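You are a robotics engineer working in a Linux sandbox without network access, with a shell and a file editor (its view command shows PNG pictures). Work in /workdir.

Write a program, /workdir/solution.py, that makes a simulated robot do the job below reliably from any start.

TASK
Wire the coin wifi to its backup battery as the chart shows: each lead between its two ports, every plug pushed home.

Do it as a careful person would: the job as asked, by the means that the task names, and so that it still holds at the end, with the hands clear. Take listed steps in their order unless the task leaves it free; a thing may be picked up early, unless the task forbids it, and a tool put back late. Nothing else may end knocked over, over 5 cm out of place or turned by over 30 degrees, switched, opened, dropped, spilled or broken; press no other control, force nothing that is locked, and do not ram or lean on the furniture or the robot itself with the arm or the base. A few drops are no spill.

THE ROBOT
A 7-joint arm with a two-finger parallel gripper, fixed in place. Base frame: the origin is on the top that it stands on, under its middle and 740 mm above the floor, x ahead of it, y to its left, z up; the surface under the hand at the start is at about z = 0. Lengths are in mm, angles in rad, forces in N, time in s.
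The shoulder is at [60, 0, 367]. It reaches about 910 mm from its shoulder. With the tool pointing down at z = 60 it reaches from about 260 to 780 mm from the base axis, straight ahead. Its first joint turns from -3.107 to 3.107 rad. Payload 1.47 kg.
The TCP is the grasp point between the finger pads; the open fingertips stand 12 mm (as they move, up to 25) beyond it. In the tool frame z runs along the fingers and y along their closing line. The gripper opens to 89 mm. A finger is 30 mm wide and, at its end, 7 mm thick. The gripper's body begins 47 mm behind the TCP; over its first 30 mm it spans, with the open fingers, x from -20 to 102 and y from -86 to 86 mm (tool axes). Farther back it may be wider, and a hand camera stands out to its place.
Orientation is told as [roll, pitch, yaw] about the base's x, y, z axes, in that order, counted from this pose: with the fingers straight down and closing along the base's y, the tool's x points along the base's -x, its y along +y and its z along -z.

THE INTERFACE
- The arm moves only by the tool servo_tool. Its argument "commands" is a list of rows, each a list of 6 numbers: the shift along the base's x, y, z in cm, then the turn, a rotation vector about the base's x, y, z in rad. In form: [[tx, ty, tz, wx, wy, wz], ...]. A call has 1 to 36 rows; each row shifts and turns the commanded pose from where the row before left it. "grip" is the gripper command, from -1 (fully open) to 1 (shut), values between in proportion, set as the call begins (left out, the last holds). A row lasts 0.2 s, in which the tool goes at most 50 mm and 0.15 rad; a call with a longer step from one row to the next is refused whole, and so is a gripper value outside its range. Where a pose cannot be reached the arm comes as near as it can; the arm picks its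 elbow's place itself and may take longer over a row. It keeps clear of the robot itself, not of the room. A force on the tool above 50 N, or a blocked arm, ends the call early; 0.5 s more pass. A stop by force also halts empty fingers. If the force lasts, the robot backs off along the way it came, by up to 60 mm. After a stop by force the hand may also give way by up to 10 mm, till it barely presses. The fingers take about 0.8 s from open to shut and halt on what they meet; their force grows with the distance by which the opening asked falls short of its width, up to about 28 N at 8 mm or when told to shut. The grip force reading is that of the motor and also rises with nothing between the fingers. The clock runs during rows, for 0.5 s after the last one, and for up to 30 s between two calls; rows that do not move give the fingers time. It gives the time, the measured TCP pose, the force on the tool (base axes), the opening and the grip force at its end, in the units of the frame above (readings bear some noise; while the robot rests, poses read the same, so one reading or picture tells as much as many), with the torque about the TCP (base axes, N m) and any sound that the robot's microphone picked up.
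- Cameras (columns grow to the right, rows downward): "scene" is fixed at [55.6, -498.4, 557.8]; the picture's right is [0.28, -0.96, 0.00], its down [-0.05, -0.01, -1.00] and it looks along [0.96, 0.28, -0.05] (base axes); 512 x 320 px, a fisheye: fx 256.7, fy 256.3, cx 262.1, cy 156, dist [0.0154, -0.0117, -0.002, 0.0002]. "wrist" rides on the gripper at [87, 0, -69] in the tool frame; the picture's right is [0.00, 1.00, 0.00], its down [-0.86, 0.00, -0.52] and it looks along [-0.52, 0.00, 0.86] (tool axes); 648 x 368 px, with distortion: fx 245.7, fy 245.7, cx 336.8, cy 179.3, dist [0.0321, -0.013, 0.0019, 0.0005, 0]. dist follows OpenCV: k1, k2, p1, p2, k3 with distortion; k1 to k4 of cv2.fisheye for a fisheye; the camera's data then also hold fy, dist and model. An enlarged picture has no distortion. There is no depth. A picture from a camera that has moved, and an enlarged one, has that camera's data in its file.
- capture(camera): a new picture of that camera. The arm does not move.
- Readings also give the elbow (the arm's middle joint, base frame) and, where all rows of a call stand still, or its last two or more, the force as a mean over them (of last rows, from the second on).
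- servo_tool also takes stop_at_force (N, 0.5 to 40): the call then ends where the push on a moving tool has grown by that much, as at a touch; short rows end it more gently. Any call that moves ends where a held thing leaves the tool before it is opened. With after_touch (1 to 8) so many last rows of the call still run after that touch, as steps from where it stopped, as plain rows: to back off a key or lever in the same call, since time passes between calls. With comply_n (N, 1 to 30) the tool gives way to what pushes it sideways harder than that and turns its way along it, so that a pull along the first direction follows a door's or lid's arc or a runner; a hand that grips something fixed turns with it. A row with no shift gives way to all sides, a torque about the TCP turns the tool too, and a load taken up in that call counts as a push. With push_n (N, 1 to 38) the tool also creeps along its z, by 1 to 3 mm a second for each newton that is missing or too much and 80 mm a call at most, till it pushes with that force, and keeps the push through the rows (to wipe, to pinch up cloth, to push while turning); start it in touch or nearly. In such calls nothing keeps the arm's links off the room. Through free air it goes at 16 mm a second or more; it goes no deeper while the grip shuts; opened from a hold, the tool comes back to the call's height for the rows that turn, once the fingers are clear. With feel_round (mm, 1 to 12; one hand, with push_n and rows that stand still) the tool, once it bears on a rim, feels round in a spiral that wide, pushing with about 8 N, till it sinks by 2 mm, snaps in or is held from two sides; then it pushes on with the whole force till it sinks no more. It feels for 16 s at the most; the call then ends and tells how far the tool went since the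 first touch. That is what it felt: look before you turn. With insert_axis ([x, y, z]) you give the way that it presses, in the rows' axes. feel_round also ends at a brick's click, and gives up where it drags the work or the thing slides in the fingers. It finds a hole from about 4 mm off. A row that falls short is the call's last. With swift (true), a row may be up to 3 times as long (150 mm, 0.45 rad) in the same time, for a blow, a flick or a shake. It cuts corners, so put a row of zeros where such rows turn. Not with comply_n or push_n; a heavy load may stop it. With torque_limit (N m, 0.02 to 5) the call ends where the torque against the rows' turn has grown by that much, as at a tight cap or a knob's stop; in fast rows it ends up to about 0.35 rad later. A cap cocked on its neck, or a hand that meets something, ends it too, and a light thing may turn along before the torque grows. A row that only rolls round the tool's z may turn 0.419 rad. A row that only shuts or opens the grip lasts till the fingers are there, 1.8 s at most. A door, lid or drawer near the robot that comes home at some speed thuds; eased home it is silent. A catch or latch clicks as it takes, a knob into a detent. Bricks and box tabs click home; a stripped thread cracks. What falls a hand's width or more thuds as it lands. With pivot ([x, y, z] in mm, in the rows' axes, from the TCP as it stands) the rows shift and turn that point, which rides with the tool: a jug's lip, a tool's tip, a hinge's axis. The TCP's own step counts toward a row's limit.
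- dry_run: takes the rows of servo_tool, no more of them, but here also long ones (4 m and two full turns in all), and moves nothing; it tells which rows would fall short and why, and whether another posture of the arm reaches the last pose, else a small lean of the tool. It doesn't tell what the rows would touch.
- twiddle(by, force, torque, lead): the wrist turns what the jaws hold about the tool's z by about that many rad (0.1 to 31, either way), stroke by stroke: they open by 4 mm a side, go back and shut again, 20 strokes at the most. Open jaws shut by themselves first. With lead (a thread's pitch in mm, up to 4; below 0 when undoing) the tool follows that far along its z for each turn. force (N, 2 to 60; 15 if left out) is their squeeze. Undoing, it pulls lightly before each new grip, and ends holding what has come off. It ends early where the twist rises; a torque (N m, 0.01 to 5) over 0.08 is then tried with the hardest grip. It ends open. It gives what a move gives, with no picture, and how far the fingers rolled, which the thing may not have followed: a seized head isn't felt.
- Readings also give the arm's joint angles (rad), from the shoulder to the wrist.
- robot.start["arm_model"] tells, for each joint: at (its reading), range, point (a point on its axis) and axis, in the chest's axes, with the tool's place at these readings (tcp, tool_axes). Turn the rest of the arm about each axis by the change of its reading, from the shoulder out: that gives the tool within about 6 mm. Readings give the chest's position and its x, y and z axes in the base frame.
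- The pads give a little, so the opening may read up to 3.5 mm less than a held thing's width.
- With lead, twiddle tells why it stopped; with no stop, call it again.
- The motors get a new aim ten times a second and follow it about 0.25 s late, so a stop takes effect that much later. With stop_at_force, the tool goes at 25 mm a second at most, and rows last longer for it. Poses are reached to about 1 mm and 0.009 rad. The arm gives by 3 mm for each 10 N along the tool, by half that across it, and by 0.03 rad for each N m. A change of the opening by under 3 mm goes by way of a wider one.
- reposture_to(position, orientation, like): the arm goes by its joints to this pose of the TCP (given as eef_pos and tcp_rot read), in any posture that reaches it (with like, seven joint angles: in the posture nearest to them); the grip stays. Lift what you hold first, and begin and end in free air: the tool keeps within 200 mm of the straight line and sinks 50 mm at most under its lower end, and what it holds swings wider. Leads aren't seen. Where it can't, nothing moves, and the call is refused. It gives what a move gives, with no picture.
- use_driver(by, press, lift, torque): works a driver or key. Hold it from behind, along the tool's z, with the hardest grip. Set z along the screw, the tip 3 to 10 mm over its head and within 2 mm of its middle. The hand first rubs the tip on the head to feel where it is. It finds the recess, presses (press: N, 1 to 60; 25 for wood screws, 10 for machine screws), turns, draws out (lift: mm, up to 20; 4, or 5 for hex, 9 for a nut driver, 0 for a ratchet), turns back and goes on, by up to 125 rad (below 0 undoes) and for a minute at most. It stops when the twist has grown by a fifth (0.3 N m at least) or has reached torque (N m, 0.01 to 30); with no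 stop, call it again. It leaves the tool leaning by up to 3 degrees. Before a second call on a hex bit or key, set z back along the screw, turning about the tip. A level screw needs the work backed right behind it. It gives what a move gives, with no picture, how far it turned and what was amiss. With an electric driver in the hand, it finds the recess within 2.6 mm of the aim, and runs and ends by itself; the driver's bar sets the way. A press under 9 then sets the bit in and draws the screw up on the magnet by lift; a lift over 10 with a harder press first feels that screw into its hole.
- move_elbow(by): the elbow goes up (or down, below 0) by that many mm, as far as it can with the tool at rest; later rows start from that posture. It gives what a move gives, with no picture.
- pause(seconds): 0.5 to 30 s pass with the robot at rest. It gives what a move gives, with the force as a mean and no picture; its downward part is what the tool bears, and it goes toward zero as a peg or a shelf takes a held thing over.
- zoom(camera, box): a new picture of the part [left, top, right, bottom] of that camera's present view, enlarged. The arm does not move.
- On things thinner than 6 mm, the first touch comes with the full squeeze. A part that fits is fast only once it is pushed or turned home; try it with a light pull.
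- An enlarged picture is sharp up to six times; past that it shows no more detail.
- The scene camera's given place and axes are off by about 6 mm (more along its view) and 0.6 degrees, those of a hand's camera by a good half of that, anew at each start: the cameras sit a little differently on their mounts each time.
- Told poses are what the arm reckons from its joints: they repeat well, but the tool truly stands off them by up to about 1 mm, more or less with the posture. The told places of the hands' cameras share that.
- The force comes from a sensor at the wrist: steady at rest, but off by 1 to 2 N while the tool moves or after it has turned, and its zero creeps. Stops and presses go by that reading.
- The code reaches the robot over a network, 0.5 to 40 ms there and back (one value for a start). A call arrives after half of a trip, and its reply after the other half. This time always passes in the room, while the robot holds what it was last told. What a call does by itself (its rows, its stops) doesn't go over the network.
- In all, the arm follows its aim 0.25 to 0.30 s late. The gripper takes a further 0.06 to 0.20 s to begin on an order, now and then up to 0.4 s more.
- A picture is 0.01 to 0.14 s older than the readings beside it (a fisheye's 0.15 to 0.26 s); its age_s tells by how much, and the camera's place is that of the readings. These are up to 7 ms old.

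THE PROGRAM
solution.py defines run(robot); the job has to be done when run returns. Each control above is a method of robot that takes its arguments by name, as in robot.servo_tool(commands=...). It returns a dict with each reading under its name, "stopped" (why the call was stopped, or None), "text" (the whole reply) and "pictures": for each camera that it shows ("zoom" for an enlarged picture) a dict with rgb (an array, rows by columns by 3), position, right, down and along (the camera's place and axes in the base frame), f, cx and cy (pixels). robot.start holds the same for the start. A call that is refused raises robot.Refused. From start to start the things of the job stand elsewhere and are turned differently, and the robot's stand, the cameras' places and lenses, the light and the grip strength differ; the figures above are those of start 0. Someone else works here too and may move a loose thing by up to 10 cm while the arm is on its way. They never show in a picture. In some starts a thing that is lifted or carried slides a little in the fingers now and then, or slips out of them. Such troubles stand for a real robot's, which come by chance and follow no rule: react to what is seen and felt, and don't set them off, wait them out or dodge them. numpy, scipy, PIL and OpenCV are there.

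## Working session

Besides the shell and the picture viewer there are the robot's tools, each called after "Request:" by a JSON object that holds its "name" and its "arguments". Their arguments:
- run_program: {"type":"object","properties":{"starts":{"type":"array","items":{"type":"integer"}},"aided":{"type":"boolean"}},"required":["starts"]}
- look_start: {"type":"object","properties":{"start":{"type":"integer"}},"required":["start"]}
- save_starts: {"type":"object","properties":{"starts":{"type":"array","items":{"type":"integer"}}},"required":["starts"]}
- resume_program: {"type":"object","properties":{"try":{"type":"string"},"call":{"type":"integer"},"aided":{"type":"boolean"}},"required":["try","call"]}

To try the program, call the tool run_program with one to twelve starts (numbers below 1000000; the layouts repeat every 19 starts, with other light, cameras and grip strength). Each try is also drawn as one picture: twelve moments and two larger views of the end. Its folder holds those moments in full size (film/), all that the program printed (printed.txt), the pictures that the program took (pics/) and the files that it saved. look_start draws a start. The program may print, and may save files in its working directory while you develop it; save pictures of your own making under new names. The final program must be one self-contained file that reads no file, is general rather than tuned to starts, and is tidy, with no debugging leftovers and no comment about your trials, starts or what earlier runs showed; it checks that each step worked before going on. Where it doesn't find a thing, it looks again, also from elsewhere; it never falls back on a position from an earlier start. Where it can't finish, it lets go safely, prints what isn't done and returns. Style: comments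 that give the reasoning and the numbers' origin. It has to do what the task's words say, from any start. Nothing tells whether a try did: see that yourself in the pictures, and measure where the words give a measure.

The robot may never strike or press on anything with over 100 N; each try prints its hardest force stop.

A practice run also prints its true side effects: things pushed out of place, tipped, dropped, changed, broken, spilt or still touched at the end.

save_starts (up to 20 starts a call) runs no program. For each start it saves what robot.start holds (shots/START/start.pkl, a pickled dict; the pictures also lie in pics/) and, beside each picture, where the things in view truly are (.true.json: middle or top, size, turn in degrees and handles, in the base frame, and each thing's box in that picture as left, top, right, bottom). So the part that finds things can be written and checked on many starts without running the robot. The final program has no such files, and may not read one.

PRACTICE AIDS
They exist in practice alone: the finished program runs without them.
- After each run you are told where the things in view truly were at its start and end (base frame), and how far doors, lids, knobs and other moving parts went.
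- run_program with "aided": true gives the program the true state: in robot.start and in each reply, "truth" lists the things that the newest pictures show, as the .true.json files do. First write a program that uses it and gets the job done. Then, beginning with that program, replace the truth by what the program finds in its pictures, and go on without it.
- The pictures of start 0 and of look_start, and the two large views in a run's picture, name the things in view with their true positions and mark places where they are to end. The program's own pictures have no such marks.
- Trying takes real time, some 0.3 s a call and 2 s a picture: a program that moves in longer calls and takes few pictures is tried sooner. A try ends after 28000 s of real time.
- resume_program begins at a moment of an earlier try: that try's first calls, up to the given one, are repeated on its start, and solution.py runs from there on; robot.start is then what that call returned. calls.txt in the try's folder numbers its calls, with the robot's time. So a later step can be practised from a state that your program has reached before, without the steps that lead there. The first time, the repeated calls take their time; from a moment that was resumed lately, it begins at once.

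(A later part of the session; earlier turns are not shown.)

```bash
cd /workdir/w && cat src/a_head.py src/b_kin.py src/c_arm.py
```

```text
"""Wire the coin wifi to its backup battery.

The battery, the router and the coin box are screwed to the table in a row, and
three leads lie loose in front of them. With the wrist camera alone the program
  1. finds the row, then every port, and with the ports calibrates the camera;
  2. looks over the table, takes a plug by its sides, measures how it sits in the
     fingers, and pushes it into its port until it is heard to snap home;
  3. first moves a plug that is covered, hemmed in or awkward to reach to a better place;
  4. checks all six ports by sight at the end, and redoes what is not seated.
Lengths are in mm, angles in rad and forces in N, in the base frame unless stated.
"""
from dataclasses import dataclass
from itertools import islice

import cv2
import numpy as np
from scipy import ndimage
from scipy.optimize import least_squares
from scipy.sparse.csgraph import dijkstra
from scipy.spatial.distance import cdist
from scipy.spatial.transform import Rotation

# ------------------------------------------------------------------ the job

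# The chart: lead -> its (device, port) on the left and on the right, seen from the front.
CHART = {
    "red": (("battery", "12 V"), ("router", "POWER")),
    "yellow": (("router", "LAN"), ("coin box", "DATA")),
    "blue": (("battery", "5 V"), ("coin box", "POWER")),
}


@dataclass(frozen=True)
class DeviceType:
    """A device's casing. Offsets run to the right, seen from the front."""
    colour: str
    width: float
    depth: float
    height: float
    row_offset: float   # from the router, roughly; it only guides the first search
    ports: dict         # label -> offset from the middle of the front


# Sizes of casings, ports and plugs are triangulated from wrist pictures.
DEVICES = {
    "battery": DeviceType("black", 170, 90, 100, -230, {"5 V": -50, "9 V": 0, "12 V": 50}),
    "router": DeviceType("white", 180, 100, 94, 0, {"POWER": -55, "WAN": 0, "LAN": 55}),
    "coin box": DeviceType("orange", 140, 110, 164, 220, {"DATA": -33, "POWER": 33}),
}
FLAT_PORTS = ("WAN", "LAN", "DATA")   # oblong holes; the others are round
PORT_HEIGHT = 50.0
RING_RADIUS = 10.5                    # the grey ring printed round every hole


@dataclass(frozen=True)
class PlugType:
    """A plug's frame: origin in the middle of the body's front, x along the pin, z up."""
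    half: float     # half the side of the square body
    length: float   # of the body
    pin: float      # how far the pin or tongue stands out
    boot: float     # radius of the boot where it leaves the body


PLUGS = {
    "red": PlugType(6.5, 28.0, 10.0, 4.0),
    "yellow": PlugType(7.5, 28.0, 13.0, 4.3),
    "blue": PlugType(6.5, 28.0, 10.0, 4.0),
}
MIDDLE = np.array([-14.0, 0.0, 0.0])  # of the body
BOOT_LENGTH, BOOT_END = 10.0, 2.8     # the tapered boot behind the body, its end radius
WIRE_RADIUS = 2.0

# ----------------------------------------------------------------- the hand

# The hand leans forward by this much while it holds a level plug. A housing stands out
# 57 mm on the side away from the camera, 100 mm above the plug, and would meet the tall
# coin box below 22 degrees.
LEAN = np.radians(25)
# The middle of the fingertips' end edge in the tool frame (found by touching the table;
# it holds for openings up to 30 mm).
TIP = np.array([0.0, 0.0, 25.4])
FINGER_WIDTH = 30.0
FULL_GAP = 89.0
FINGER_THICKNESS = 7.0

# ----------------------------------------------------------------- geometry

UP = np.array([0.0, 0.0, 1.0])
TOOL_DOWN = np.diag([-1.0, 1.0, -1.0])   # the tool's axes at roll = pitch = yaw = 0


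class Trouble(Exception):
    """A step did not work; the message tells what was seen or felt."""


def unit(v):
    return v / np.linalg.norm(v, axis=-1, keepdims=True)


def wrap(angle):
    return (angle + np.pi) % (2 * np.pi) - np.pi


def level(heading):
    """The level unit vector with this azimuth."""
    return np.array([np.cos(heading), np.sin(heading), 0.0])


def azimuth(v):
    return np.arctan2(v[..., 1], v[..., 0])


def turn(axis, angle):
    """Rotation matrix about "x", "y" or "z"; an array of angles gives a stack of them."""
    angle = np.asarray(angle, float)
    k = "xyz".index(axis)
    i, j = (k + 1) % 3, (k + 2) % 3
    m = np.zeros(angle.shape + (3, 3))
    m[..., k, k] = 1
    m[..., i, i] = m[..., j, j] = np.cos(angle)
    m[..., j, i] = np.sin(angle)
    m[..., i, j] = -np.sin(angle)
    return m


def grid(*axes):
    """All combinations of the given coordinates, one per row."""
    return np.stack(np.meshgrid(*axes, indexing="ij"), -1).reshape(-1, len(axes)).astype(float)


class Pose:
    """A frame: origin p and axes R (columns). a @ b is b, given in a, seen from outside."""

    def __init__(self, p=(0, 0, 0), R=None):
        self.p = np.array(p, float)
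        self.R = np.eye(3) if R is None else R

    @staticmethod
    def from_vector(v):
        """From a shift and a rotation vector."""
        return Pose(v[:3], Rotation.from_rotvec(v[3:6]).as_matrix())

    def __matmul__(self, other):
        return Pose(self.out(other.p), self.R @ other.R)

    def inverse(self):
        return Pose(-self.R.T @ self.p, self.R.T)

    def out(self, points):
        """Points given in this frame, in outer coordinates."""
        return np.asarray(points, float) @ self.R.T + self.p

    def into(self, points):
        return (np.asarray(points, float) - self.p) @ self.R

    def shifted(self, by):
        return Pose(self.p + by, self.R)

    def step_to(self, other):
        """Shift and rotation vector, in outer axes, that lead to the other pose."""
        return other.p - self.p, Rotation.from_matrix(other.R @ self.R.T).as_rotvec()

    def toward(self, other, part):
        shift, spin = self.step_to(other)
        return Pose(self.p + part * shift, Rotation.from_rotvec(part * spin).as_matrix() @ self.R)

    @property
    def ahead(self):
        return self.R[:, 0]

    @property
    def heading(self):
        return azimuth(self.ahead)


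def hand_axes(heading, lean):
    """Tool axes with the camera looking toward this azimuth and the fingers leaning that way."""
    return turn("z", heading) @ turn("y", -lean) @ TOOL_DOWN


# --------------------------------------------------------------- kinematics

class Kinematics:
    """The arm's joints turn about z, y, z, y, z, y, z when it stands straight up."""

    def __init__(self, start):
        model = start["arm_model"]
        points = np.array(model["point"] + [model["tcp"]], float)
        axes = np.array(model["axis"], float)
        for i, angle in enumerate(model["at"]):   # turn every joint back to zero
            back = Rotation.from_rotvec(-angle * unit(axes[i]))
            points[i + 1:] = points[i] + back.apply(points[i + 1:] - points[i])
            axes = back.apply(axes)
        self.shoulder = points[1] + start["chest position"]
        self.upper, self.fore, self.hand = np.diff(points[[1, 3, 5, 7]], axis=0) * [1, 0, 1]
        self.low, self.high = np.array(model["range"]).T

    def forward(self, q):
        """TCP, tool axes, elbow and wrist for one posture or a stack of them."""
        upper = turn("z", q[..., 0]) @ turn("y", q[..., 1]) @ turn("z", q[..., 2])
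        fore = upper @ turn("y", q[..., 3])
        hand = fore @ turn("z", q[..., 4]) @ turn("y", q[..., 5])
        elbow = self.shoulder + upper @ self.upper
        wrist = elbow + fore @ self.fore
        return wrist + hand @ self.hand, hand @ turn("z", q[..., 6] + np.pi), elbow, wrist

    def pose(self, q):
        return Pose(*self.forward(q)[:2])

    def slack(self, q):
        """How far the joint nearest to its end is from it."""
        return np.minimum(q - self.low, self.high - q).min(-1)

    def postures(self, pose):
        """The postures that reach a pose, with the last joint in steps of 2 degrees.

        That joint fixes the wrist's place, whose distance gives the elbow's bend. The arm
        then swings about the shoulder-wrist line till the forearm is square to joint 6.
        """
        q7 = np.linspace(-np.pi, np.pi, 180, endpoint=False)
        hand = pose.R @ turn("z", -q7 - np.pi)
        span = pose.p - hand @ self.hand - self.shoulder
        reach = np.linalg.norm(span, axis=1)
        a, b = np.linalg.norm(self.upper), np.linalg.norm(self.fore)
        straight = np.arctan2(*self.upper[::2]) - np.arctan2(*self.fore[::2])
        found = []
        with np.errstate(invalid="ignore", divide="ignore"):   # NaN stands for out of reach
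            q4 = straight + np.arccos((reach ** 2 - a * a - b * b) / (2 * a * b))
            bent = self.upper + turn("y", q4) @ self.fore
            slant = np.arctan2(bent[:, 0], bent[:, 2])
            aim = turn("z", azimuth(span)) @ turn("y", np.arccos(span[:, 2] / reach))
            x, y, z = np.einsum("nji,nj->in", aim, hand[:, :, 1])
            swing = np.arccos(-z / np.tan(q4 - slant) / np.hypot(x, y))
            for sign in (1, -1):
                upper = aim @ turn("z", np.arctan2(y, x) + sign * swing) @ turn("y", -slant)
                wrist = (upper @ turn("y", q4)).transpose(0, 2, 1) @ hand
                q = np.column_stack([
                    azimuth(upper[:, :, 2]), np.arccos(upper[:, 2, 2]),
                    np.arctan2(upper[:, 2, 1], -upper[:, 2, 0]), q4,
                    np.arctan2(-wrist[:, 0, 1], wrist[:, 1, 1]),
                    np.arctan2(-wrist[:, 2, 0], wrist[:, 2, 2]), q7])
                mirrored = q * [1, -1, 1, 1, 1, 1, 1]   # the shoulder's second solution
                mirrored[:, [0, 2]] = wrap(q[:, [0, 2]] + np.pi)
                found += [q, mirrored]
            q = np.vstack(found)
            # Short straight moves need some travel left in every joint and in the elbow.
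            return q[(self.slack(q) > 0.1) & (q[:, 3] > straight + 0.3)]


# Balls (x, y, z, radius; tool frame) that cover the nearly shut hand above its fingertips,
# from its outline in side and front pictures.
HAND_BALLS = np.vstack([
    grid([-8, 8], [-18, 18], [5, -12], [11]),       # fingers
    grid([0], [-28, 28], [-32], [16]),              # their links
    grid([0], [-48, 48], [-50], [17]),              # knuckles
    grid([0], [-27, 0, 27], [-70, -95], [29]),      # body
    grid([-12, 12], [-36, 36], [-76], [17]),
    grid([0], [-14, 14], [-125, -160], [39]),
    grid([-42], [0], [-92, -110], [19]),            # the housing opposite the camera
    [[93, 0, -82, 22], [62, 0, -105, 12]],          # camera and its stalk
    grid([0], [0], [-205, -245], [48]),             # wrist
])

MAST = ((-140, 145, 0), (-65, 220, 1000))   # on the robot's plate: lowest and highest corner
CHART_HEIGHT = 360.0                        # the tallest thing on the table


class Room:
    """What the arm has to keep off, as boxes."""

    def __init__(self):
        self.boxes = []
        self.add(Pose(), (-2000, -2000, -100), (2000, 2000, 0))   # table
        self.add(Pose(), (-140, -140, 0), (142, 220, 102))        # the plate under the robot
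        self.add(Pose(), (0, -65, 0), (120, 65, 400))             # the robot's column
        self.add(Pose(), *MAST)
        self.fixed = len(self.boxes)

    def add(self, frame, low, high):
        low, high = np.array(low, float), np.array(high, float)
        self.boxes.append((frame @ Pose((low + high) / 2), (high - low) / 2))

    def bar_unseen(self, hand):
        """Until the devices are found, the chart may stand anywhere, and a wall may run
        right beside the robot's plate, or just beyond the place where the hand is."""
        self.add(Pose(), (-2000, -2000, 0), (2000, 2000, CHART_HEIGHT))
        for side in (1, -1):
            wall = max(240, side * hand[1] + 150)
            self.add(Pose(R=turn("z", side * np.pi / 2)), (wall, -2000, 0), (2000, 2000, 2000))

    def set_devices(self, fronts, plugs=()):
        """Fronts have their origin at the foot of the front's middle and x into the device."""
        del self.boxes[self.fixed:]
        for name, kind in DEVICES.items():
            self.add(fronts[name], (0, -kind.width / 2, 0), (kind.depth, kind.width / 2, kind.height))
        router = fronts["router"]
        self.add(router, (70, -90, 0), (105, 90, 170))         # its aerials
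        # The chart stands behind the row and the wall behind the chart. Nothing needs
        # doing there, so that whole zone is barred.
        self.add(router, (130, -420, 0), (400, 300, CHART_HEIGHT))
        self.add(router, (290, -2000, 0), (600, 2000, 2000))
        for plug in plugs:   # seated plugs, with the stiff first piece of their wire
            self.add(plug, (-50, -8, -8), (0, 8, 8))

    def clearance(self, centres, radii):
        """Least gap between the room and the balls along the last-but-one axis."""
        gaps = []
        for frame, half in self.boxes:
            beyond = np.abs(frame.into(centres)) - half
            distance = np.linalg.norm(np.maximum(beyond, 0), axis=-1) + np.minimum(beyond.max(-1), 0)
            gaps.append((distance - radii).min(-1))
        return np.min(gaps, axis=0)

    def hand_clearance(self, pose):
        return self.clearance(pose.out(HAND_BALLS[:, :3]), HAND_BALLS[:, 3])


# ------------------------------------------------------------------- motion

STILL = [0.0] * 6
# Fingertips at this TCP height pass 25 mm over seated plugs and their arching wires.
TRAVEL_HEIGHT = 112.0
FOREARM_RADIUS = 65.0


class Arm:
    """Long moves go by planned postures, since the last joint cannot turn through the
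    heading that faces away from the robot; short ones go in straight lines."""

    def __init__(self, robot):
        self.robot = robot
        self.kin = Kinematics(robot.start)
        self.room = Room()
        self.reading = robot.start
        self.bad_postures = []   # goals of moves that failed; later plans shun them
        self.at_rest = True
        self.sounds = ""
        self.aim = self.pose     # the commanded pose, from which the rows of a call count

    @property
    def pose(self):
        spin = Rotation.from_euler("xyz", self.reading["tcp_rot"]).as_matrix()
        return Pose(self.reading["eef_pos"], spin @ TOOL_DOWN)

    @property
    def joints(self):
        return np.array(self.reading["joint angles"])

    @property
    def gap(self):
        return self.reading["finger_gap"]

    @property
    def force(self):
        return np.array(self.reading.get("mean force", self.reading["force"]))

    def servo(self, rows, **options):
        self.reading = self.robot.servo_tool(commands=[[float(v) for v in row] for row in rows], **options)
        self.at_rest = True
        self.sounds += str(self.reading.get("heard") or "")
        if self.reading["stopped"] or "out of reach" in self.reading:
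            self.aim = self.pose
            return False
        return True

    def set_gap(self, gap):
        self.servo([STILL], grip=float(1 - 2 * gap / FULL_GAP))

    def slide(self, goal, speed=150.0, **options):
        """Go in a straight line (speed in mm/s); True if nothing ended the move early."""
        shift, spin = self.aim.step_to(goal)
        count = np.ceil(max(np.linalg.norm(shift) / (0.2 * speed), np.linalg.norm(spin) / 0.12))
        count = int(np.clip(count, 1, 34))
        if min(self.room.hand_clearance(self.aim.toward(goal, part)) for part in np.linspace(0, 1, 6)) < 4:
            options.setdefault("stop_at_force", 8)   # within the model's error, the hand feels its way
        self.aim = goal
        return self.servo([np.r_[shift / 10, spin] / count] * count + [STILL], **options)

    def rise(self, height=TRAVEL_HEIGHT):
        if self.aim.p[2] < height - 3:
            self.slide(self.aim.shifted(UP * (height - self.aim.p[2])))

    def link_clearance(self, q):
        """For a stack of postures, the forearm's gap to the room and to the robot's shoulder."""
        _, _, elbow, wrist = self.kin.forward(q)
        forearm = elbow[:, None] + np.linspace(0, 1, 5)[:, None] * (wrist - elbow)[:, None]
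        housing = self.kin.shoulder + turn("z", q[:, 0]) @ [0, 90, 0]   # it bulges out to the left
        to_shoulder = np.linalg.norm(forearm - housing[:, None], axis=-1).min(1) - 75
        return np.minimum(self.room.clearance(forearm, 0), to_shoulder) - FOREARM_RADIUS

    def options(self, pose, margin=3.0):
        """The collision-free postures for a pose, and a cost for each: low for a high
        elbow, an untwisted arm, joints far from their ends and a forearm far from the room."""
        if self.room.hand_clearance(pose) < margin:
            return np.empty((0, 7)), np.empty(0)
        q = self.kin.postures(pose)
        elbow_height, gap = self.kin.forward(q)[2][:, 2], self.link_clearance(q)
        cost = (((660 - elbow_height) / 200) ** 2 + (q[:, 2] / 1.2) ** 2 + (q[:, 4] / 1.7) ** 4
                + 0.15 / self.kin.slack(q) + 20 / np.maximum(gap, 1))
        for bad in self.bad_postures:
            cost += 20 * ramp(np.linalg.norm(q - bad, axis=1), 1.2, 0)
        keep = (gap > 10) & (elbow_height > 330)
        return q[keep], cost[keep]

    def reaches(self, pose, margin=3.0):
        return len(self.options(pose, margin)[0]) > 0

    def plan(self, poses, from_here=False):
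        """The cheapest unbroken chain of postures through the poses (or None), and its cost."""
        before, total, layers = self.joints[None], np.zeros(1), []
        for pose in poses:
            q, cost = self.options(pose)
            change = np.abs(before[:, None] - q[None])
            if layers or from_here:
                # Up to 0.9 rad a joint, the tool stays near the line between two poses.
                effort = np.where(change.max(-1) < 0.9, 3 * (change ** 2).sum(-1), np.inf)
            else:
                effort = 0.5 * np.linalg.norm(change[..., :6], axis=-1)   # spinning the hand is free
            ways = total[:, None] + effort
            if not np.isfinite(ways).any():
                return None, np.inf
            layers.append((q, ways.argmin(0)))
            before, total = q, ways.min(0) + cost
        chain, index = [], total.argmin()
        for q, came_from in layers[::-1]:
            chain.append(q[index])
            index = came_from[index]
        return chain[::-1], total.min()

    def take_posture(self, q):
        place, axes, _, _ = self.kin.forward(q)
        try:
            self.reading = self.robot.reposture_to(
                position=place.tolist(), like=q.tolist(),
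                orientation=Rotation.from_matrix(axes @ TOOL_DOWN).as_euler("xyz").tolist())
        except self.robot.Refused as refusal:
            self.bad_postures.append(q)
            raise Trouble(f"a move was refused: {refusal}") from None
        self.aim = Pose(place, axes)
        self.at_rest = False   # the call returns with the last few millimetres still to go
        if self.reading["stopped"] or np.linalg.norm(self.pose.p - place) > 10:
            self.aim = self.pose
            self.bad_postures.append(q)
            raise Trouble(f"a move ended early: {self.reading['stopped']}")

    def glide(self, end):
        """Go by the joints to a nearby posture, in steps that keep the tool close to a straight line."""
        start = self.joints
        count = int(np.ceil(np.abs(end - start).max() / 0.35))
        for part in np.arange(1, count) / count:
            even = start + part * (end - start)
            on_line = self.kin.postures(self.kin.pose(start).toward(self.kin.pose(end), part))
            off = np.abs(on_line - even).max(axis=1)
            self.take_posture(on_line[off.argmin()] if off.min(initial=np.inf) < 0.3 else even)
        self.take_posture(end)

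    def settle(self):
        if not self.at_rest:
            self.servo([STILL])

    def sweep(self, start, end):
        """Along the even turn of all joints: the hand's and the forearm's gap to the room,
        the hand's height, and how far the fingers point down."""
        q = np.linspace(start, end, int(np.abs(end - start).max() / 0.06) + 3)
        place, axes, _, _ = self.kin.forward(q)
        balls = place[:, None] + HAND_BALLS[:, :3] @ axes.transpose(0, 2, 1)
        return np.column_stack([self.room.clearance(balls, HAND_BALLS[:, 3]), self.link_clearance(q),
                                (balls[..., 2] - HAND_BALLS[:, 3]).min(1), -axes[:, 2, 2]])

    def route(self, goal):
        """Postures that lead to the goal: direct if that is clear, else by a small detour."""
        start = self.joints
        direct = self.sweep(start, goal)
        # A gap of 35 mm also covers wide open fingers, and a height of 90 mm clears the
        # leads. Where the start or the goal has less, that is the standard.
        needed = np.minimum([35, 35, 90, 0.3], direct[[0, -1]].min(0) - [2, 5, 5, 0.1])
        if (direct > needed).all():
            return [goal]
        offsets = np.random.default_rng(0).normal(size=(600, 7)) * np.linspace(0.1, 0.8, 600)[:, None]
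        for offset in offsets * [1, 1, 1, 1, 1, 1, 0.2]:
            for vias in ([(start + goal) / 2 + offset], [start + offset, goal + offset]):
                way = [start, *vias, goal]
                if (self.kin.slack(np.array(vias)).min() > 0.1
                        and all((self.sweep(a, b) > needed).all() for a, b in zip(way, way[1:]))):
                    return way[1:]
        self.bad_postures.append(goal)
        raise Trouble("there is no clear way for the arm")

    def travel(self, goal):
        """Bring the empty hand to a posture."""
        self.rise()
        for end in self.route(goal):
            self.swing(self.joints, end)

    def swing(self, start, end):
        """Turn the joints evenly, in halves where the tool's arc is more than reposture_to takes."""
        arc = self.kin.forward(np.linspace(start, end, 9))[0]
        bulge = np.linalg.norm(arc - np.linspace(arc[0], arc[-1], 9), axis=1).max()
        if bulge > 150 or arc[:, 2].min() < arc[[0, -1], 2].min() - 35:
            self.swing(start, (start + end) / 2)
            self.swing((start + end) / 2, end)
            return
        try:
            self.take_posture(end)
        except Trouble:
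            self.take_posture(start)   # away from whatever was in the way
            raise

    def go(self, poses):
        """Bring the empty hand to one of these poses, earlier and easier ones preferred."""
        poses = [pose for pose in poses if self.room.hand_clearance(pose) > 20]
        for _ in range(3):
            plans = [self.plan([pose]) for pose in poses]
            ranked = [(cost + 0.5 * k, k) for k, (chain, cost) in enumerate(plans) if chain]
            if not ranked:
                break
            try:
                self.travel(plans[min(ranked)[1]][0][0])
                return True
            except Trouble as trouble:
                print(f"Trying another way: {trouble}")
        return False
```

```bash
cd /workdir/w && cat src/d_view.py src/e_dev.py src/f_port.py
```

```text
# ----------------------------------------------------------------- pictures

GRAIN = 0.04   # added to the brightness, so that the grain in dark parts is not taken for colour


class View:
    """One wrist picture, with the means to look up what it shows at points in space."""

    def __init__(self, eye, picture, tool, gap):
        self.eye, self.tool, self.gap = eye, tool, gap
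        self.raw = np.asarray(picture["rgb"])
        axes = np.column_stack([picture["right"], picture["down"], picture["along"]])
        self.told = Pose(picture["position"], Rotation.from_matrix(axes).as_matrix())
        self.focal = np.array([picture["f"], picture.get("fy", picture["f"])])
        self.centre = np.array([picture["cx"], picture["cy"]])
        self.dist = np.array(picture.get("dist", np.zeros(5)), float)
        self.cache = {}
        self.unhidden = np.ones(self.raw.shape[:2], np.float32)
        # The fingers and their links block part of the view; opening draws their tips back.
        inner, tip = gap / 2 - 1, np.interp(gap, [30, 45, FULL_GAP], [TIP[2], 24, 12.4]) + 3
        finger = np.vstack([grid([-17, 17], [inner, inner + 16], [tip]),
                            grid([-17, 17], [inner - 3, inner + 55], [-50])])
        for side in (1, -1):
            self.hide(tool.out(finger * [1, side, 1]))

    @property
    def camera(self):
        return self.told @ self.eye.mount_error

    def project(self, points):
        local = self.camera.into(points)
        # The lens polynomial folds back far outside the picture; such points are clipped.
        flat = local[..., :2] / np.maximum(local[..., 2:], 1e-3)
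        x, y = np.moveaxis(np.clip(flat, [-1.6, -1.0], [1.6, 1.0]), -1, 0)
        k1, k2, p1, p2, k3 = self.dist
        r2 = x * x + y * y
        radial = 1 + r2 * (k1 + r2 * (k2 + r2 * k3))
        bent = np.stack([x * radial + 2 * p1 * x * y + p2 * (r2 + 2 * x * x),
                         y * radial + p1 * (r2 + 2 * y * y) + 2 * p2 * x * y], -1)
        return bent * self.focal + self.centre

    def sample(self, image, points):
        """The image's values at points in space; zero outside the picture."""
        pixels = np.moveaxis(self.project(points)[..., ::-1], -1, 0)
        return ndimage.map_coordinates(image, pixels, order=1, output=np.float32)

    @property
    def rgb(self):
        """White-balanced, 0 to 1, with the grain smoothed."""
        if "rgb" not in self.cache:
            smooth = cv2.GaussianBlur(self.raw.astype(np.float32) / 255, (0, 0), 0.7)
            self.cache["rgb"] = smooth * self.eye.gains.astype(np.float32)
        return self.cache["rgb"]

    def hide(self, corners):
        """Mark what lies behind a convex body as unseen."""
        cv2.fillConvexPoly(self.unhidden, cv2.convexHull(self.project(corners).round().astype(np.int32)), 0)

    def tint(self, colour):
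        """How strongly each pixel leans to a lead's colour: zero or less for grey and wood.

        Hues are near 3 (red), 27 (orange), 47 (yellow) and 218 degrees (blue). The wood's
        is near 32, so the measures for red and yellow are made to vanish there.
        """
        r, g, b = np.moveaxis(self.rgb, -1, 0)
        most = self.rgb.max(-1)
        if colour == "yellow":   # deep shadows on the wood turn yellowish, hence the 0.25
            return 1.5 * (g - b - 1.2 * np.abs(r - g)) / (most + 0.25)
        return (r - g - 1.5 * np.abs(g - b) if colour == "red" else b - r) / (most + GRAIN)

    def mask(self, colour):
        """How surely each pixel has the colour of a lead or a casing, 0 to 1."""
        if colour not in self.cache:
            r, g, b = np.moveaxis(self.rgb, -1, 0)
            most, least = self.rgb.max(-1), self.rgb.min(-1)
            usual = np.median(most)
            if colour in PLUGS:
                sure = ramp(self.tint(colour), 0.14, 0.32)
            elif colour == "orange":
                # Wood stays below 0.2; the coin box stays above 0.35 even where it mirrors a lamp.
                sure = ramp(np.minimum(r - g, 2 * (g - b)) / (most + GRAIN), 0.24, 0.32) * ramp(most / usual, 0.6, 1.2)
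            elif colour == "white":
                sure = ramp(least / (most + GRAIN), 0.7, 0.82) * ramp(least / usual, 0.6, 1.3)
            else:
                sure = ramp(most / usual, 0.85, 0.55)
            self.cache[colour] = sure
        return self.cache[colour]

    def other_leads(self, colour):
        return np.max([self.mask(other) for other in PLUGS if other != colour], axis=0)


def ramp(values, zero, one):
    return np.clip((values - zero) / (one - zero), 0, 1)


class Eye:
    """The wrist camera, with what is learnt about it during the run."""

    def __init__(self, arm):
        self.arm = arm
        self.mount_error = Pose()   # the true camera in the frame of the told one
        self.gains = np.ones(3)
        self.first = View(self, arm.robot.start["pictures"]["wrist"], arm.pose, arm.gap)
        self.mount = arm.pose.inverse() @ self.first.told

    def look(self):
        self.arm.settle()
        picture = self.arm.robot.capture(camera="wrist")["pictures"]["wrist"]
        return View(self, picture, self.arm.pose, self.arm.gap)

    def zoom(self, points):
        """An enlarged picture that holds these points."""
        self.arm.settle()
        # The camera rides on the tool, so the first view tells where they appear.
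        pixels = self.first.project(self.first.tool.out(self.arm.pose.into(points)))
        size = np.array(self.first.raw.shape[1::-1])
        half = size * np.clip((np.ptp(pixels, axis=0) / size).max(), 1 / 6, 0.9) / 2
        middle = np.clip((pixels.min(0) + pixels.max(0)) / 2, half, size - half)
        box = [int(round(v)) for v in np.r_[middle - half, middle + half]]
        picture = self.arm.robot.zoom(camera="wrist", box=box)["pictures"]["zoom"]
        return View(self, picture, self.arm.pose, self.arm.gap)

    def balance(self, views):
        """The brightest things in view, the chart and the router, are white."""
        pixels = np.vstack([view.raw.reshape(-1, 3) for view in views]).astype(float)
        pixels = pixels[pixels.max(1) < 250]
        white = np.median(pixels[pixels.min(1) >= np.percentile(pixels.min(1), 98)], axis=0)
        self.gains = white.mean() / white
        for view in views:
            view.cache.clear()

    def pose_to_see(self, target, heading, dip, distance):
        """The tool pose from which the camera looks at the target, dip below the level."""
        own_dip = np.arcsin(self.mount.R[2, 2])   # with the fingers straight down
        axes = hand_axes(heading, own_dip - dip)
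        place = target - distance * (np.cos(dip) * level(heading) - np.sin(dip) * UP)
        return Pose(place - axes @ self.mount.p, axes)


def share_of_colour(views, colour, points):
    """For each point, the share of the views that see it in which it has this colour."""
    seen = sum(view.sample(view.unhidden, points) for view in views)
    coloured = sum(view.sample(view.mask(colour) * view.unhidden, points) for view in views)
    return coloured / (seen + 0.2)


# ------------------------------------------------------ finding the devices

def fronts_in_row(row):
    """The rough front of every device, given the router's."""
    return {name: row @ Pose((0, -kind.row_offset, 0)) for name, kind in DEVICES.items()}


def match_row(views):
    """Where a black, a white and an orange box in a row explain the views best.

    Points inside a box show its colour from every side, so each box is tested near its
    foot and near its top. Returns a score (0 to 1) and the rough pose of every front.
    """
    cell, reach = 10.0, 36
    xs, ys = np.arange(-600, 1150, cell), np.arange(-1100, 1100, cell)
    solid = {}
    for name, kind in DEVICES.items():
        points = grid(xs, ys, [15, kind.height - 5]).reshape(len(xs), len(ys), 2, 3)
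        solid[name] = share_of_colour(views, kind.colour, points) @ np.float32([0.35, 0.65])
    steps = np.arange(-reach, reach + 1) * cell
    around = grid(steps, steps, [0]).reshape(len(steps), len(steps), 3)
    best_score, row = -1.0, None
    for heading in np.radians(np.arange(0, 360, 3)):
        local = around @ turn("z", heading)
        score = 1.0
        for name, kind in DEVICES.items():
            foot = (ramp(np.abs(local[..., 0] - kind.depth / 2) - kind.depth / 2, 5, -5)
                    * ramp(np.abs(local[..., 1] + kind.row_offset) - kind.width / 2, 5, -5))
            fill = cv2.filter2D(solid[name], -1, foot / foot.sum(), borderType=cv2.BORDER_CONSTANT)
            score = score * np.cbrt(np.maximum(fill, 0))
        i, j = np.unravel_index(score.argmax(), score.shape)
        if score[i, j] > best_score:
            best_score, row = score[i, j], Pose((xs[i], ys[j], 0), turn("z", heading))
    return best_score, fronts_in_row(row)


def find_row(arm, eye):
    """Look round from above the chart's height till the row of devices is made out."""
    views = [eye.first]
    arm.rise(CHART_HEIGHT + 90)
    start = arm.pose.p
    arm.room.bar_unseen(start)
    ahead = (390, 0, start[2])   # here the hand can face every way, and no wall is near
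    stations = [(ahead, angle) for angle in (45, -45, -100, 100)] + [(start, angle) for angle in (0, 80, -80)]
    for count, (place, angle) in enumerate(stations, 1):
        if arm.go([Pose(place, hand_axes(np.radians(angle), 0.05))]):
            views.append(eye.look())
        if count >= 2:
            eye.balance(views)
            score, fronts = match_row(views)
            print("row", count, score, fronts["router"].p, np.degrees(fronts["router"].heading)) #dbg
            # A wrong place scores under 0.3; at first, more is asked, so that all of the row is seen.
            if score > (0.5 if count < len(stations) else 0.33):
                return fronts
    raise Trouble("the three devices were not found")


# ------------------------------------------------- ports, camera calibration

FACE_CELL = 0.4   # mm a pixel in straightened pictures of a device's front
MIDLINE = np.array([15.0, 0.0, 20.0])   # between the fingertips, on the camera's side (tool frame)


def port_pose(fronts, device, label):
    """The frame that a plug has when it is home in this port."""
    return fronts[device] @ Pose((0, -DEVICES[device].ports[label], PORT_HEIGHT))


def face_points(half_width, half_height):
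    """A raster on a port frame's y-z plane."""
    ys, zs = (np.arange(-round(half / FACE_CELL), round(half / FACE_CELL) + 1) * FACE_CELL
              for half in (half_width, half_height))
    return grid([0], ys, zs).reshape(len(ys), len(zs), 3)


def port_likeness(view, port, device, label, search, size=RING_RADIUS + 2):
    """Correlation with a drawn port, for shifts of up to `search` along the front.

    It uses the blue channel, in which the ring stands out from black and orange alike.
    """
    _, y, z = np.moveaxis(face_points(size, size), -1, 0)
    radius = np.hypot(y, z)
    rim = np.maximum(np.abs(y) - 6.4, np.abs(z) - 4.6) if label in FLAT_PORTS else radius - 3.1
    casing = 1.5 if DEVICES[device].colour == "white" else 0.0
    drawn = (ramp(rim, -0.5, 0.5) + (casing - 1) * ramp(radius - RING_RADIUS, -0.5, 0.5)).astype(np.float32)
    margin = round(search / FACE_CELL) * FACE_CELL + round(size / FACE_CELL) * FACE_CELL
    face = view.sample(view.rgb[..., 2], port.out(face_points(margin, margin)))
    return cv2.matchTemplate(face, drawn, cv2.TM_CCOEFF_NORMED)


def peak(likeness):
    """The best correlation and its shift in the port's frame, to a fraction of a cell."""
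    inner = likeness[1:-1, 1:-1]
    i, j = np.array(np.unravel_index(inner.argmax(), inner.shape)) + 1
    fine = [np.clip((a - c) / min(2 * (a - 2 * b + c), -1e-9), -1, 1)
            for a, b, c in (likeness[i - 1:i + 2, j], likeness[i, j - 1:j + 2])]
    cells = np.array([i, j]) + fine - (np.array(likeness.shape) - 1) / 2
    return likeness[i, j], np.r_[0, cells * FACE_CELL]


def sight_ports(view, fronts, device):
    """Sightings (view, device, label, pixel) of a device's ports; all of them or none."""
    ports = {label: port_pose(fronts, device, label) for label in DEVICES[device].ports}
    if unit(fronts[device].p - view.camera.p) @ fronts[device].ahead < 0.45:
        return []   # too grazing
    # The ports are sought together, so that neither a letter nor a neighbour passes for one.
    together = sum(ndimage.maximum_filter(port_likeness(view, port, device, label, 40), round(8 / FACE_CELL))
                   for label, port in ports.items())
    common = Pose(peak(together)[1])
    sightings = []
    for label, port in ports.items():
        score, shift = peak(port_likeness(view, port @ common, device, label, 9))
        place = (port @ common).out([shift])
        if score < 0.7 or view.sample(view.unhidden, place)[0] < 1:
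            return []
        sightings.append((view, device, label, view.project(place)[0]))
    return sightings


def sight_midline(view):
    """The picture column of the point midway between the fingertips, or None.

    It is taken from the dark fingers' outer edges against the table.
    """
    ys = np.arange(-30, 30, 0.1)
    strip = view.tool.out(grid(MIDLINE[:1], ys, MIDLINE[2] + np.arange(-2, 2.1, 0.25)))
    brightness = view.sample(view.rgb.max(-1), strip).reshape(len(ys), -1).mean(1)
    slope = ndimage.gaussian_filter1d(brightness, 3, order=1) / brightness.max()
    outer, edges = view.gap / 2 + FINGER_THICKNESS, []
    for side in (1, -1):
        outward = side * slope * (np.abs(ys - side * outer) < 5)
        edges.append(ys[outward.argmax()])
    if abs((edges[0] - edges[1]) / 2 - outer) > 1.5:
        return None
    return view.project(view.tool.out(MIDLINE + [0, np.mean(edges), 0]))[0]


def adjust(eye, fronts, sightings, midline=None):
    """Fit the fronts and the camera's mount to the sightings; returns the misses in mm.

    midline, a view with its column between the fingers, pins the mount sideways, which
    the ports alone leave uncertain by a millimetre or two.
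    """
    rough = fronts["router"]

    def miss(view, place, pixel):
        return (view.project(place) - pixel) / view.focal * view.camera.into(place)[2]

    def port_misses(x):
        eye.mount_error = Pose.from_vector(x)
        common, *own = (Pose((dx, dy, 0), turn("z", spin)) for dx, dy, spin in x[6:].reshape(-1, 3))
        for (name, front), change in zip(fronts_in_row(rough @ common).items(), own):
            fronts[name] = front @ change
        return np.array([miss(view, port_pose(fronts, device, label).p, pixel)
                         for view, device, label, pixel in sightings])

    # The mount is told to about 3 mm and 0.35 degrees; the arm's own errors blur each
    # sighting by about half a millimetre. A front that was not sighted follows the row.
    spread = np.r_[[3.0] * 3, [0.006] * 3, [100, 100, 0.3], [10, 10, 0.02] * len(DEVICES)]

    def residuals(x):
        rows = [port_misses(x).ravel() / 0.5, x / spread]
        if midline:
            view, column = midline
            rows.append(miss(view, view.tool.out(MIDLINE), column)[:1] / 0.1)
        return np.concatenate(rows)

    fit = least_squares(residuals, np.zeros(len(spread)), x_scale=spread, loss="soft_l1", f_scale=2.0)
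    return np.linalg.norm(port_misses(fit.x), axis=1)


def register(eye, fronts, views):
    """Sight the ports in these views and adjust to them; returns the sightings that agree."""
    def sight_all(guess):
        return [sighting for view in views for name in DEVICES for sighting in sight_ports(view, guess, name)]

    sightings = sight_all(fronts)
    if len({device for _, device, _, _ in sightings}) < len(DEVICES):
        # The rough row can be farther off, in depth and turn, than a search along the fronts covers.
        sightings = max((sight_all(fronts_in_row(fronts["router"] @ Pose((depth, 0, 0), turn("z", spin))))
                         for depth, spin in grid([0, -30, 30, -60, 60], [0, -0.1, 0.1])), key=len)
    if not sightings:
        return []
    return [sighting for sighting, miss in zip(sightings, adjust(eye, fronts, sightings)) if miss < 1.5]


def find_ports(arm, eye, fronts):
    """Refine the fronts from close views; from unlike sides these also give the mount."""
    views, sightings = [], []
    for farther in (0, 50, 100):
        # device, degrees aside, degrees of dip, distance
        for device, aside, dip, distance in (("router", 0, 50, 330), ("battery", -30, 35, 210),
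                                             ("router", 0, 30, 200), ("coin box", 30, 35, 210)):
            arm.room.set_devices(fronts)
            front = fronts[device]
            target = front.out((PORT_HEIGHT + 15) * UP)   # aimed high, the fingers do not hide the ports
            if not arm.go([eye.pose_to_see(target, front.heading + np.radians(angle), np.radians(dip), distance + farther)
                           for angle in sorted((-30, -15, 0, 15, 30), key=lambda a: abs(a - aside))]):
                continue
            views += [eye.look(), eye.zoom(front.out(grid([0], [-100, 100], [20, 80])))]
            sightings = register(eye, fronts, views)
        places = [{tuple(view.tool.p) for view, seen, _, _ in sightings if seen == name} for name in DEVICES]
        if min(map(len, places)) >= 2:
            break
    else:
        raise Trouble("the ports were not made out")
    router = fronts["router"]
    for aside in (0, -120, 120):
        if arm.go([eye.pose_to_see(router.out((-220, aside - 100, 0)), router.heading + np.radians(angle),
                                   np.radians(65), 300) for angle in (30, 0, 60, -30, -60)]):
            view = eye.zoom(arm.pose.out(MIDLINE + grid([0], [-34, 34], [0])))
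            column = sight_midline(view)
            if column is not None:
                adjust(eye, fronts, sightings, (view, column))
                break
    arm.room.set_devices(fronts)
```

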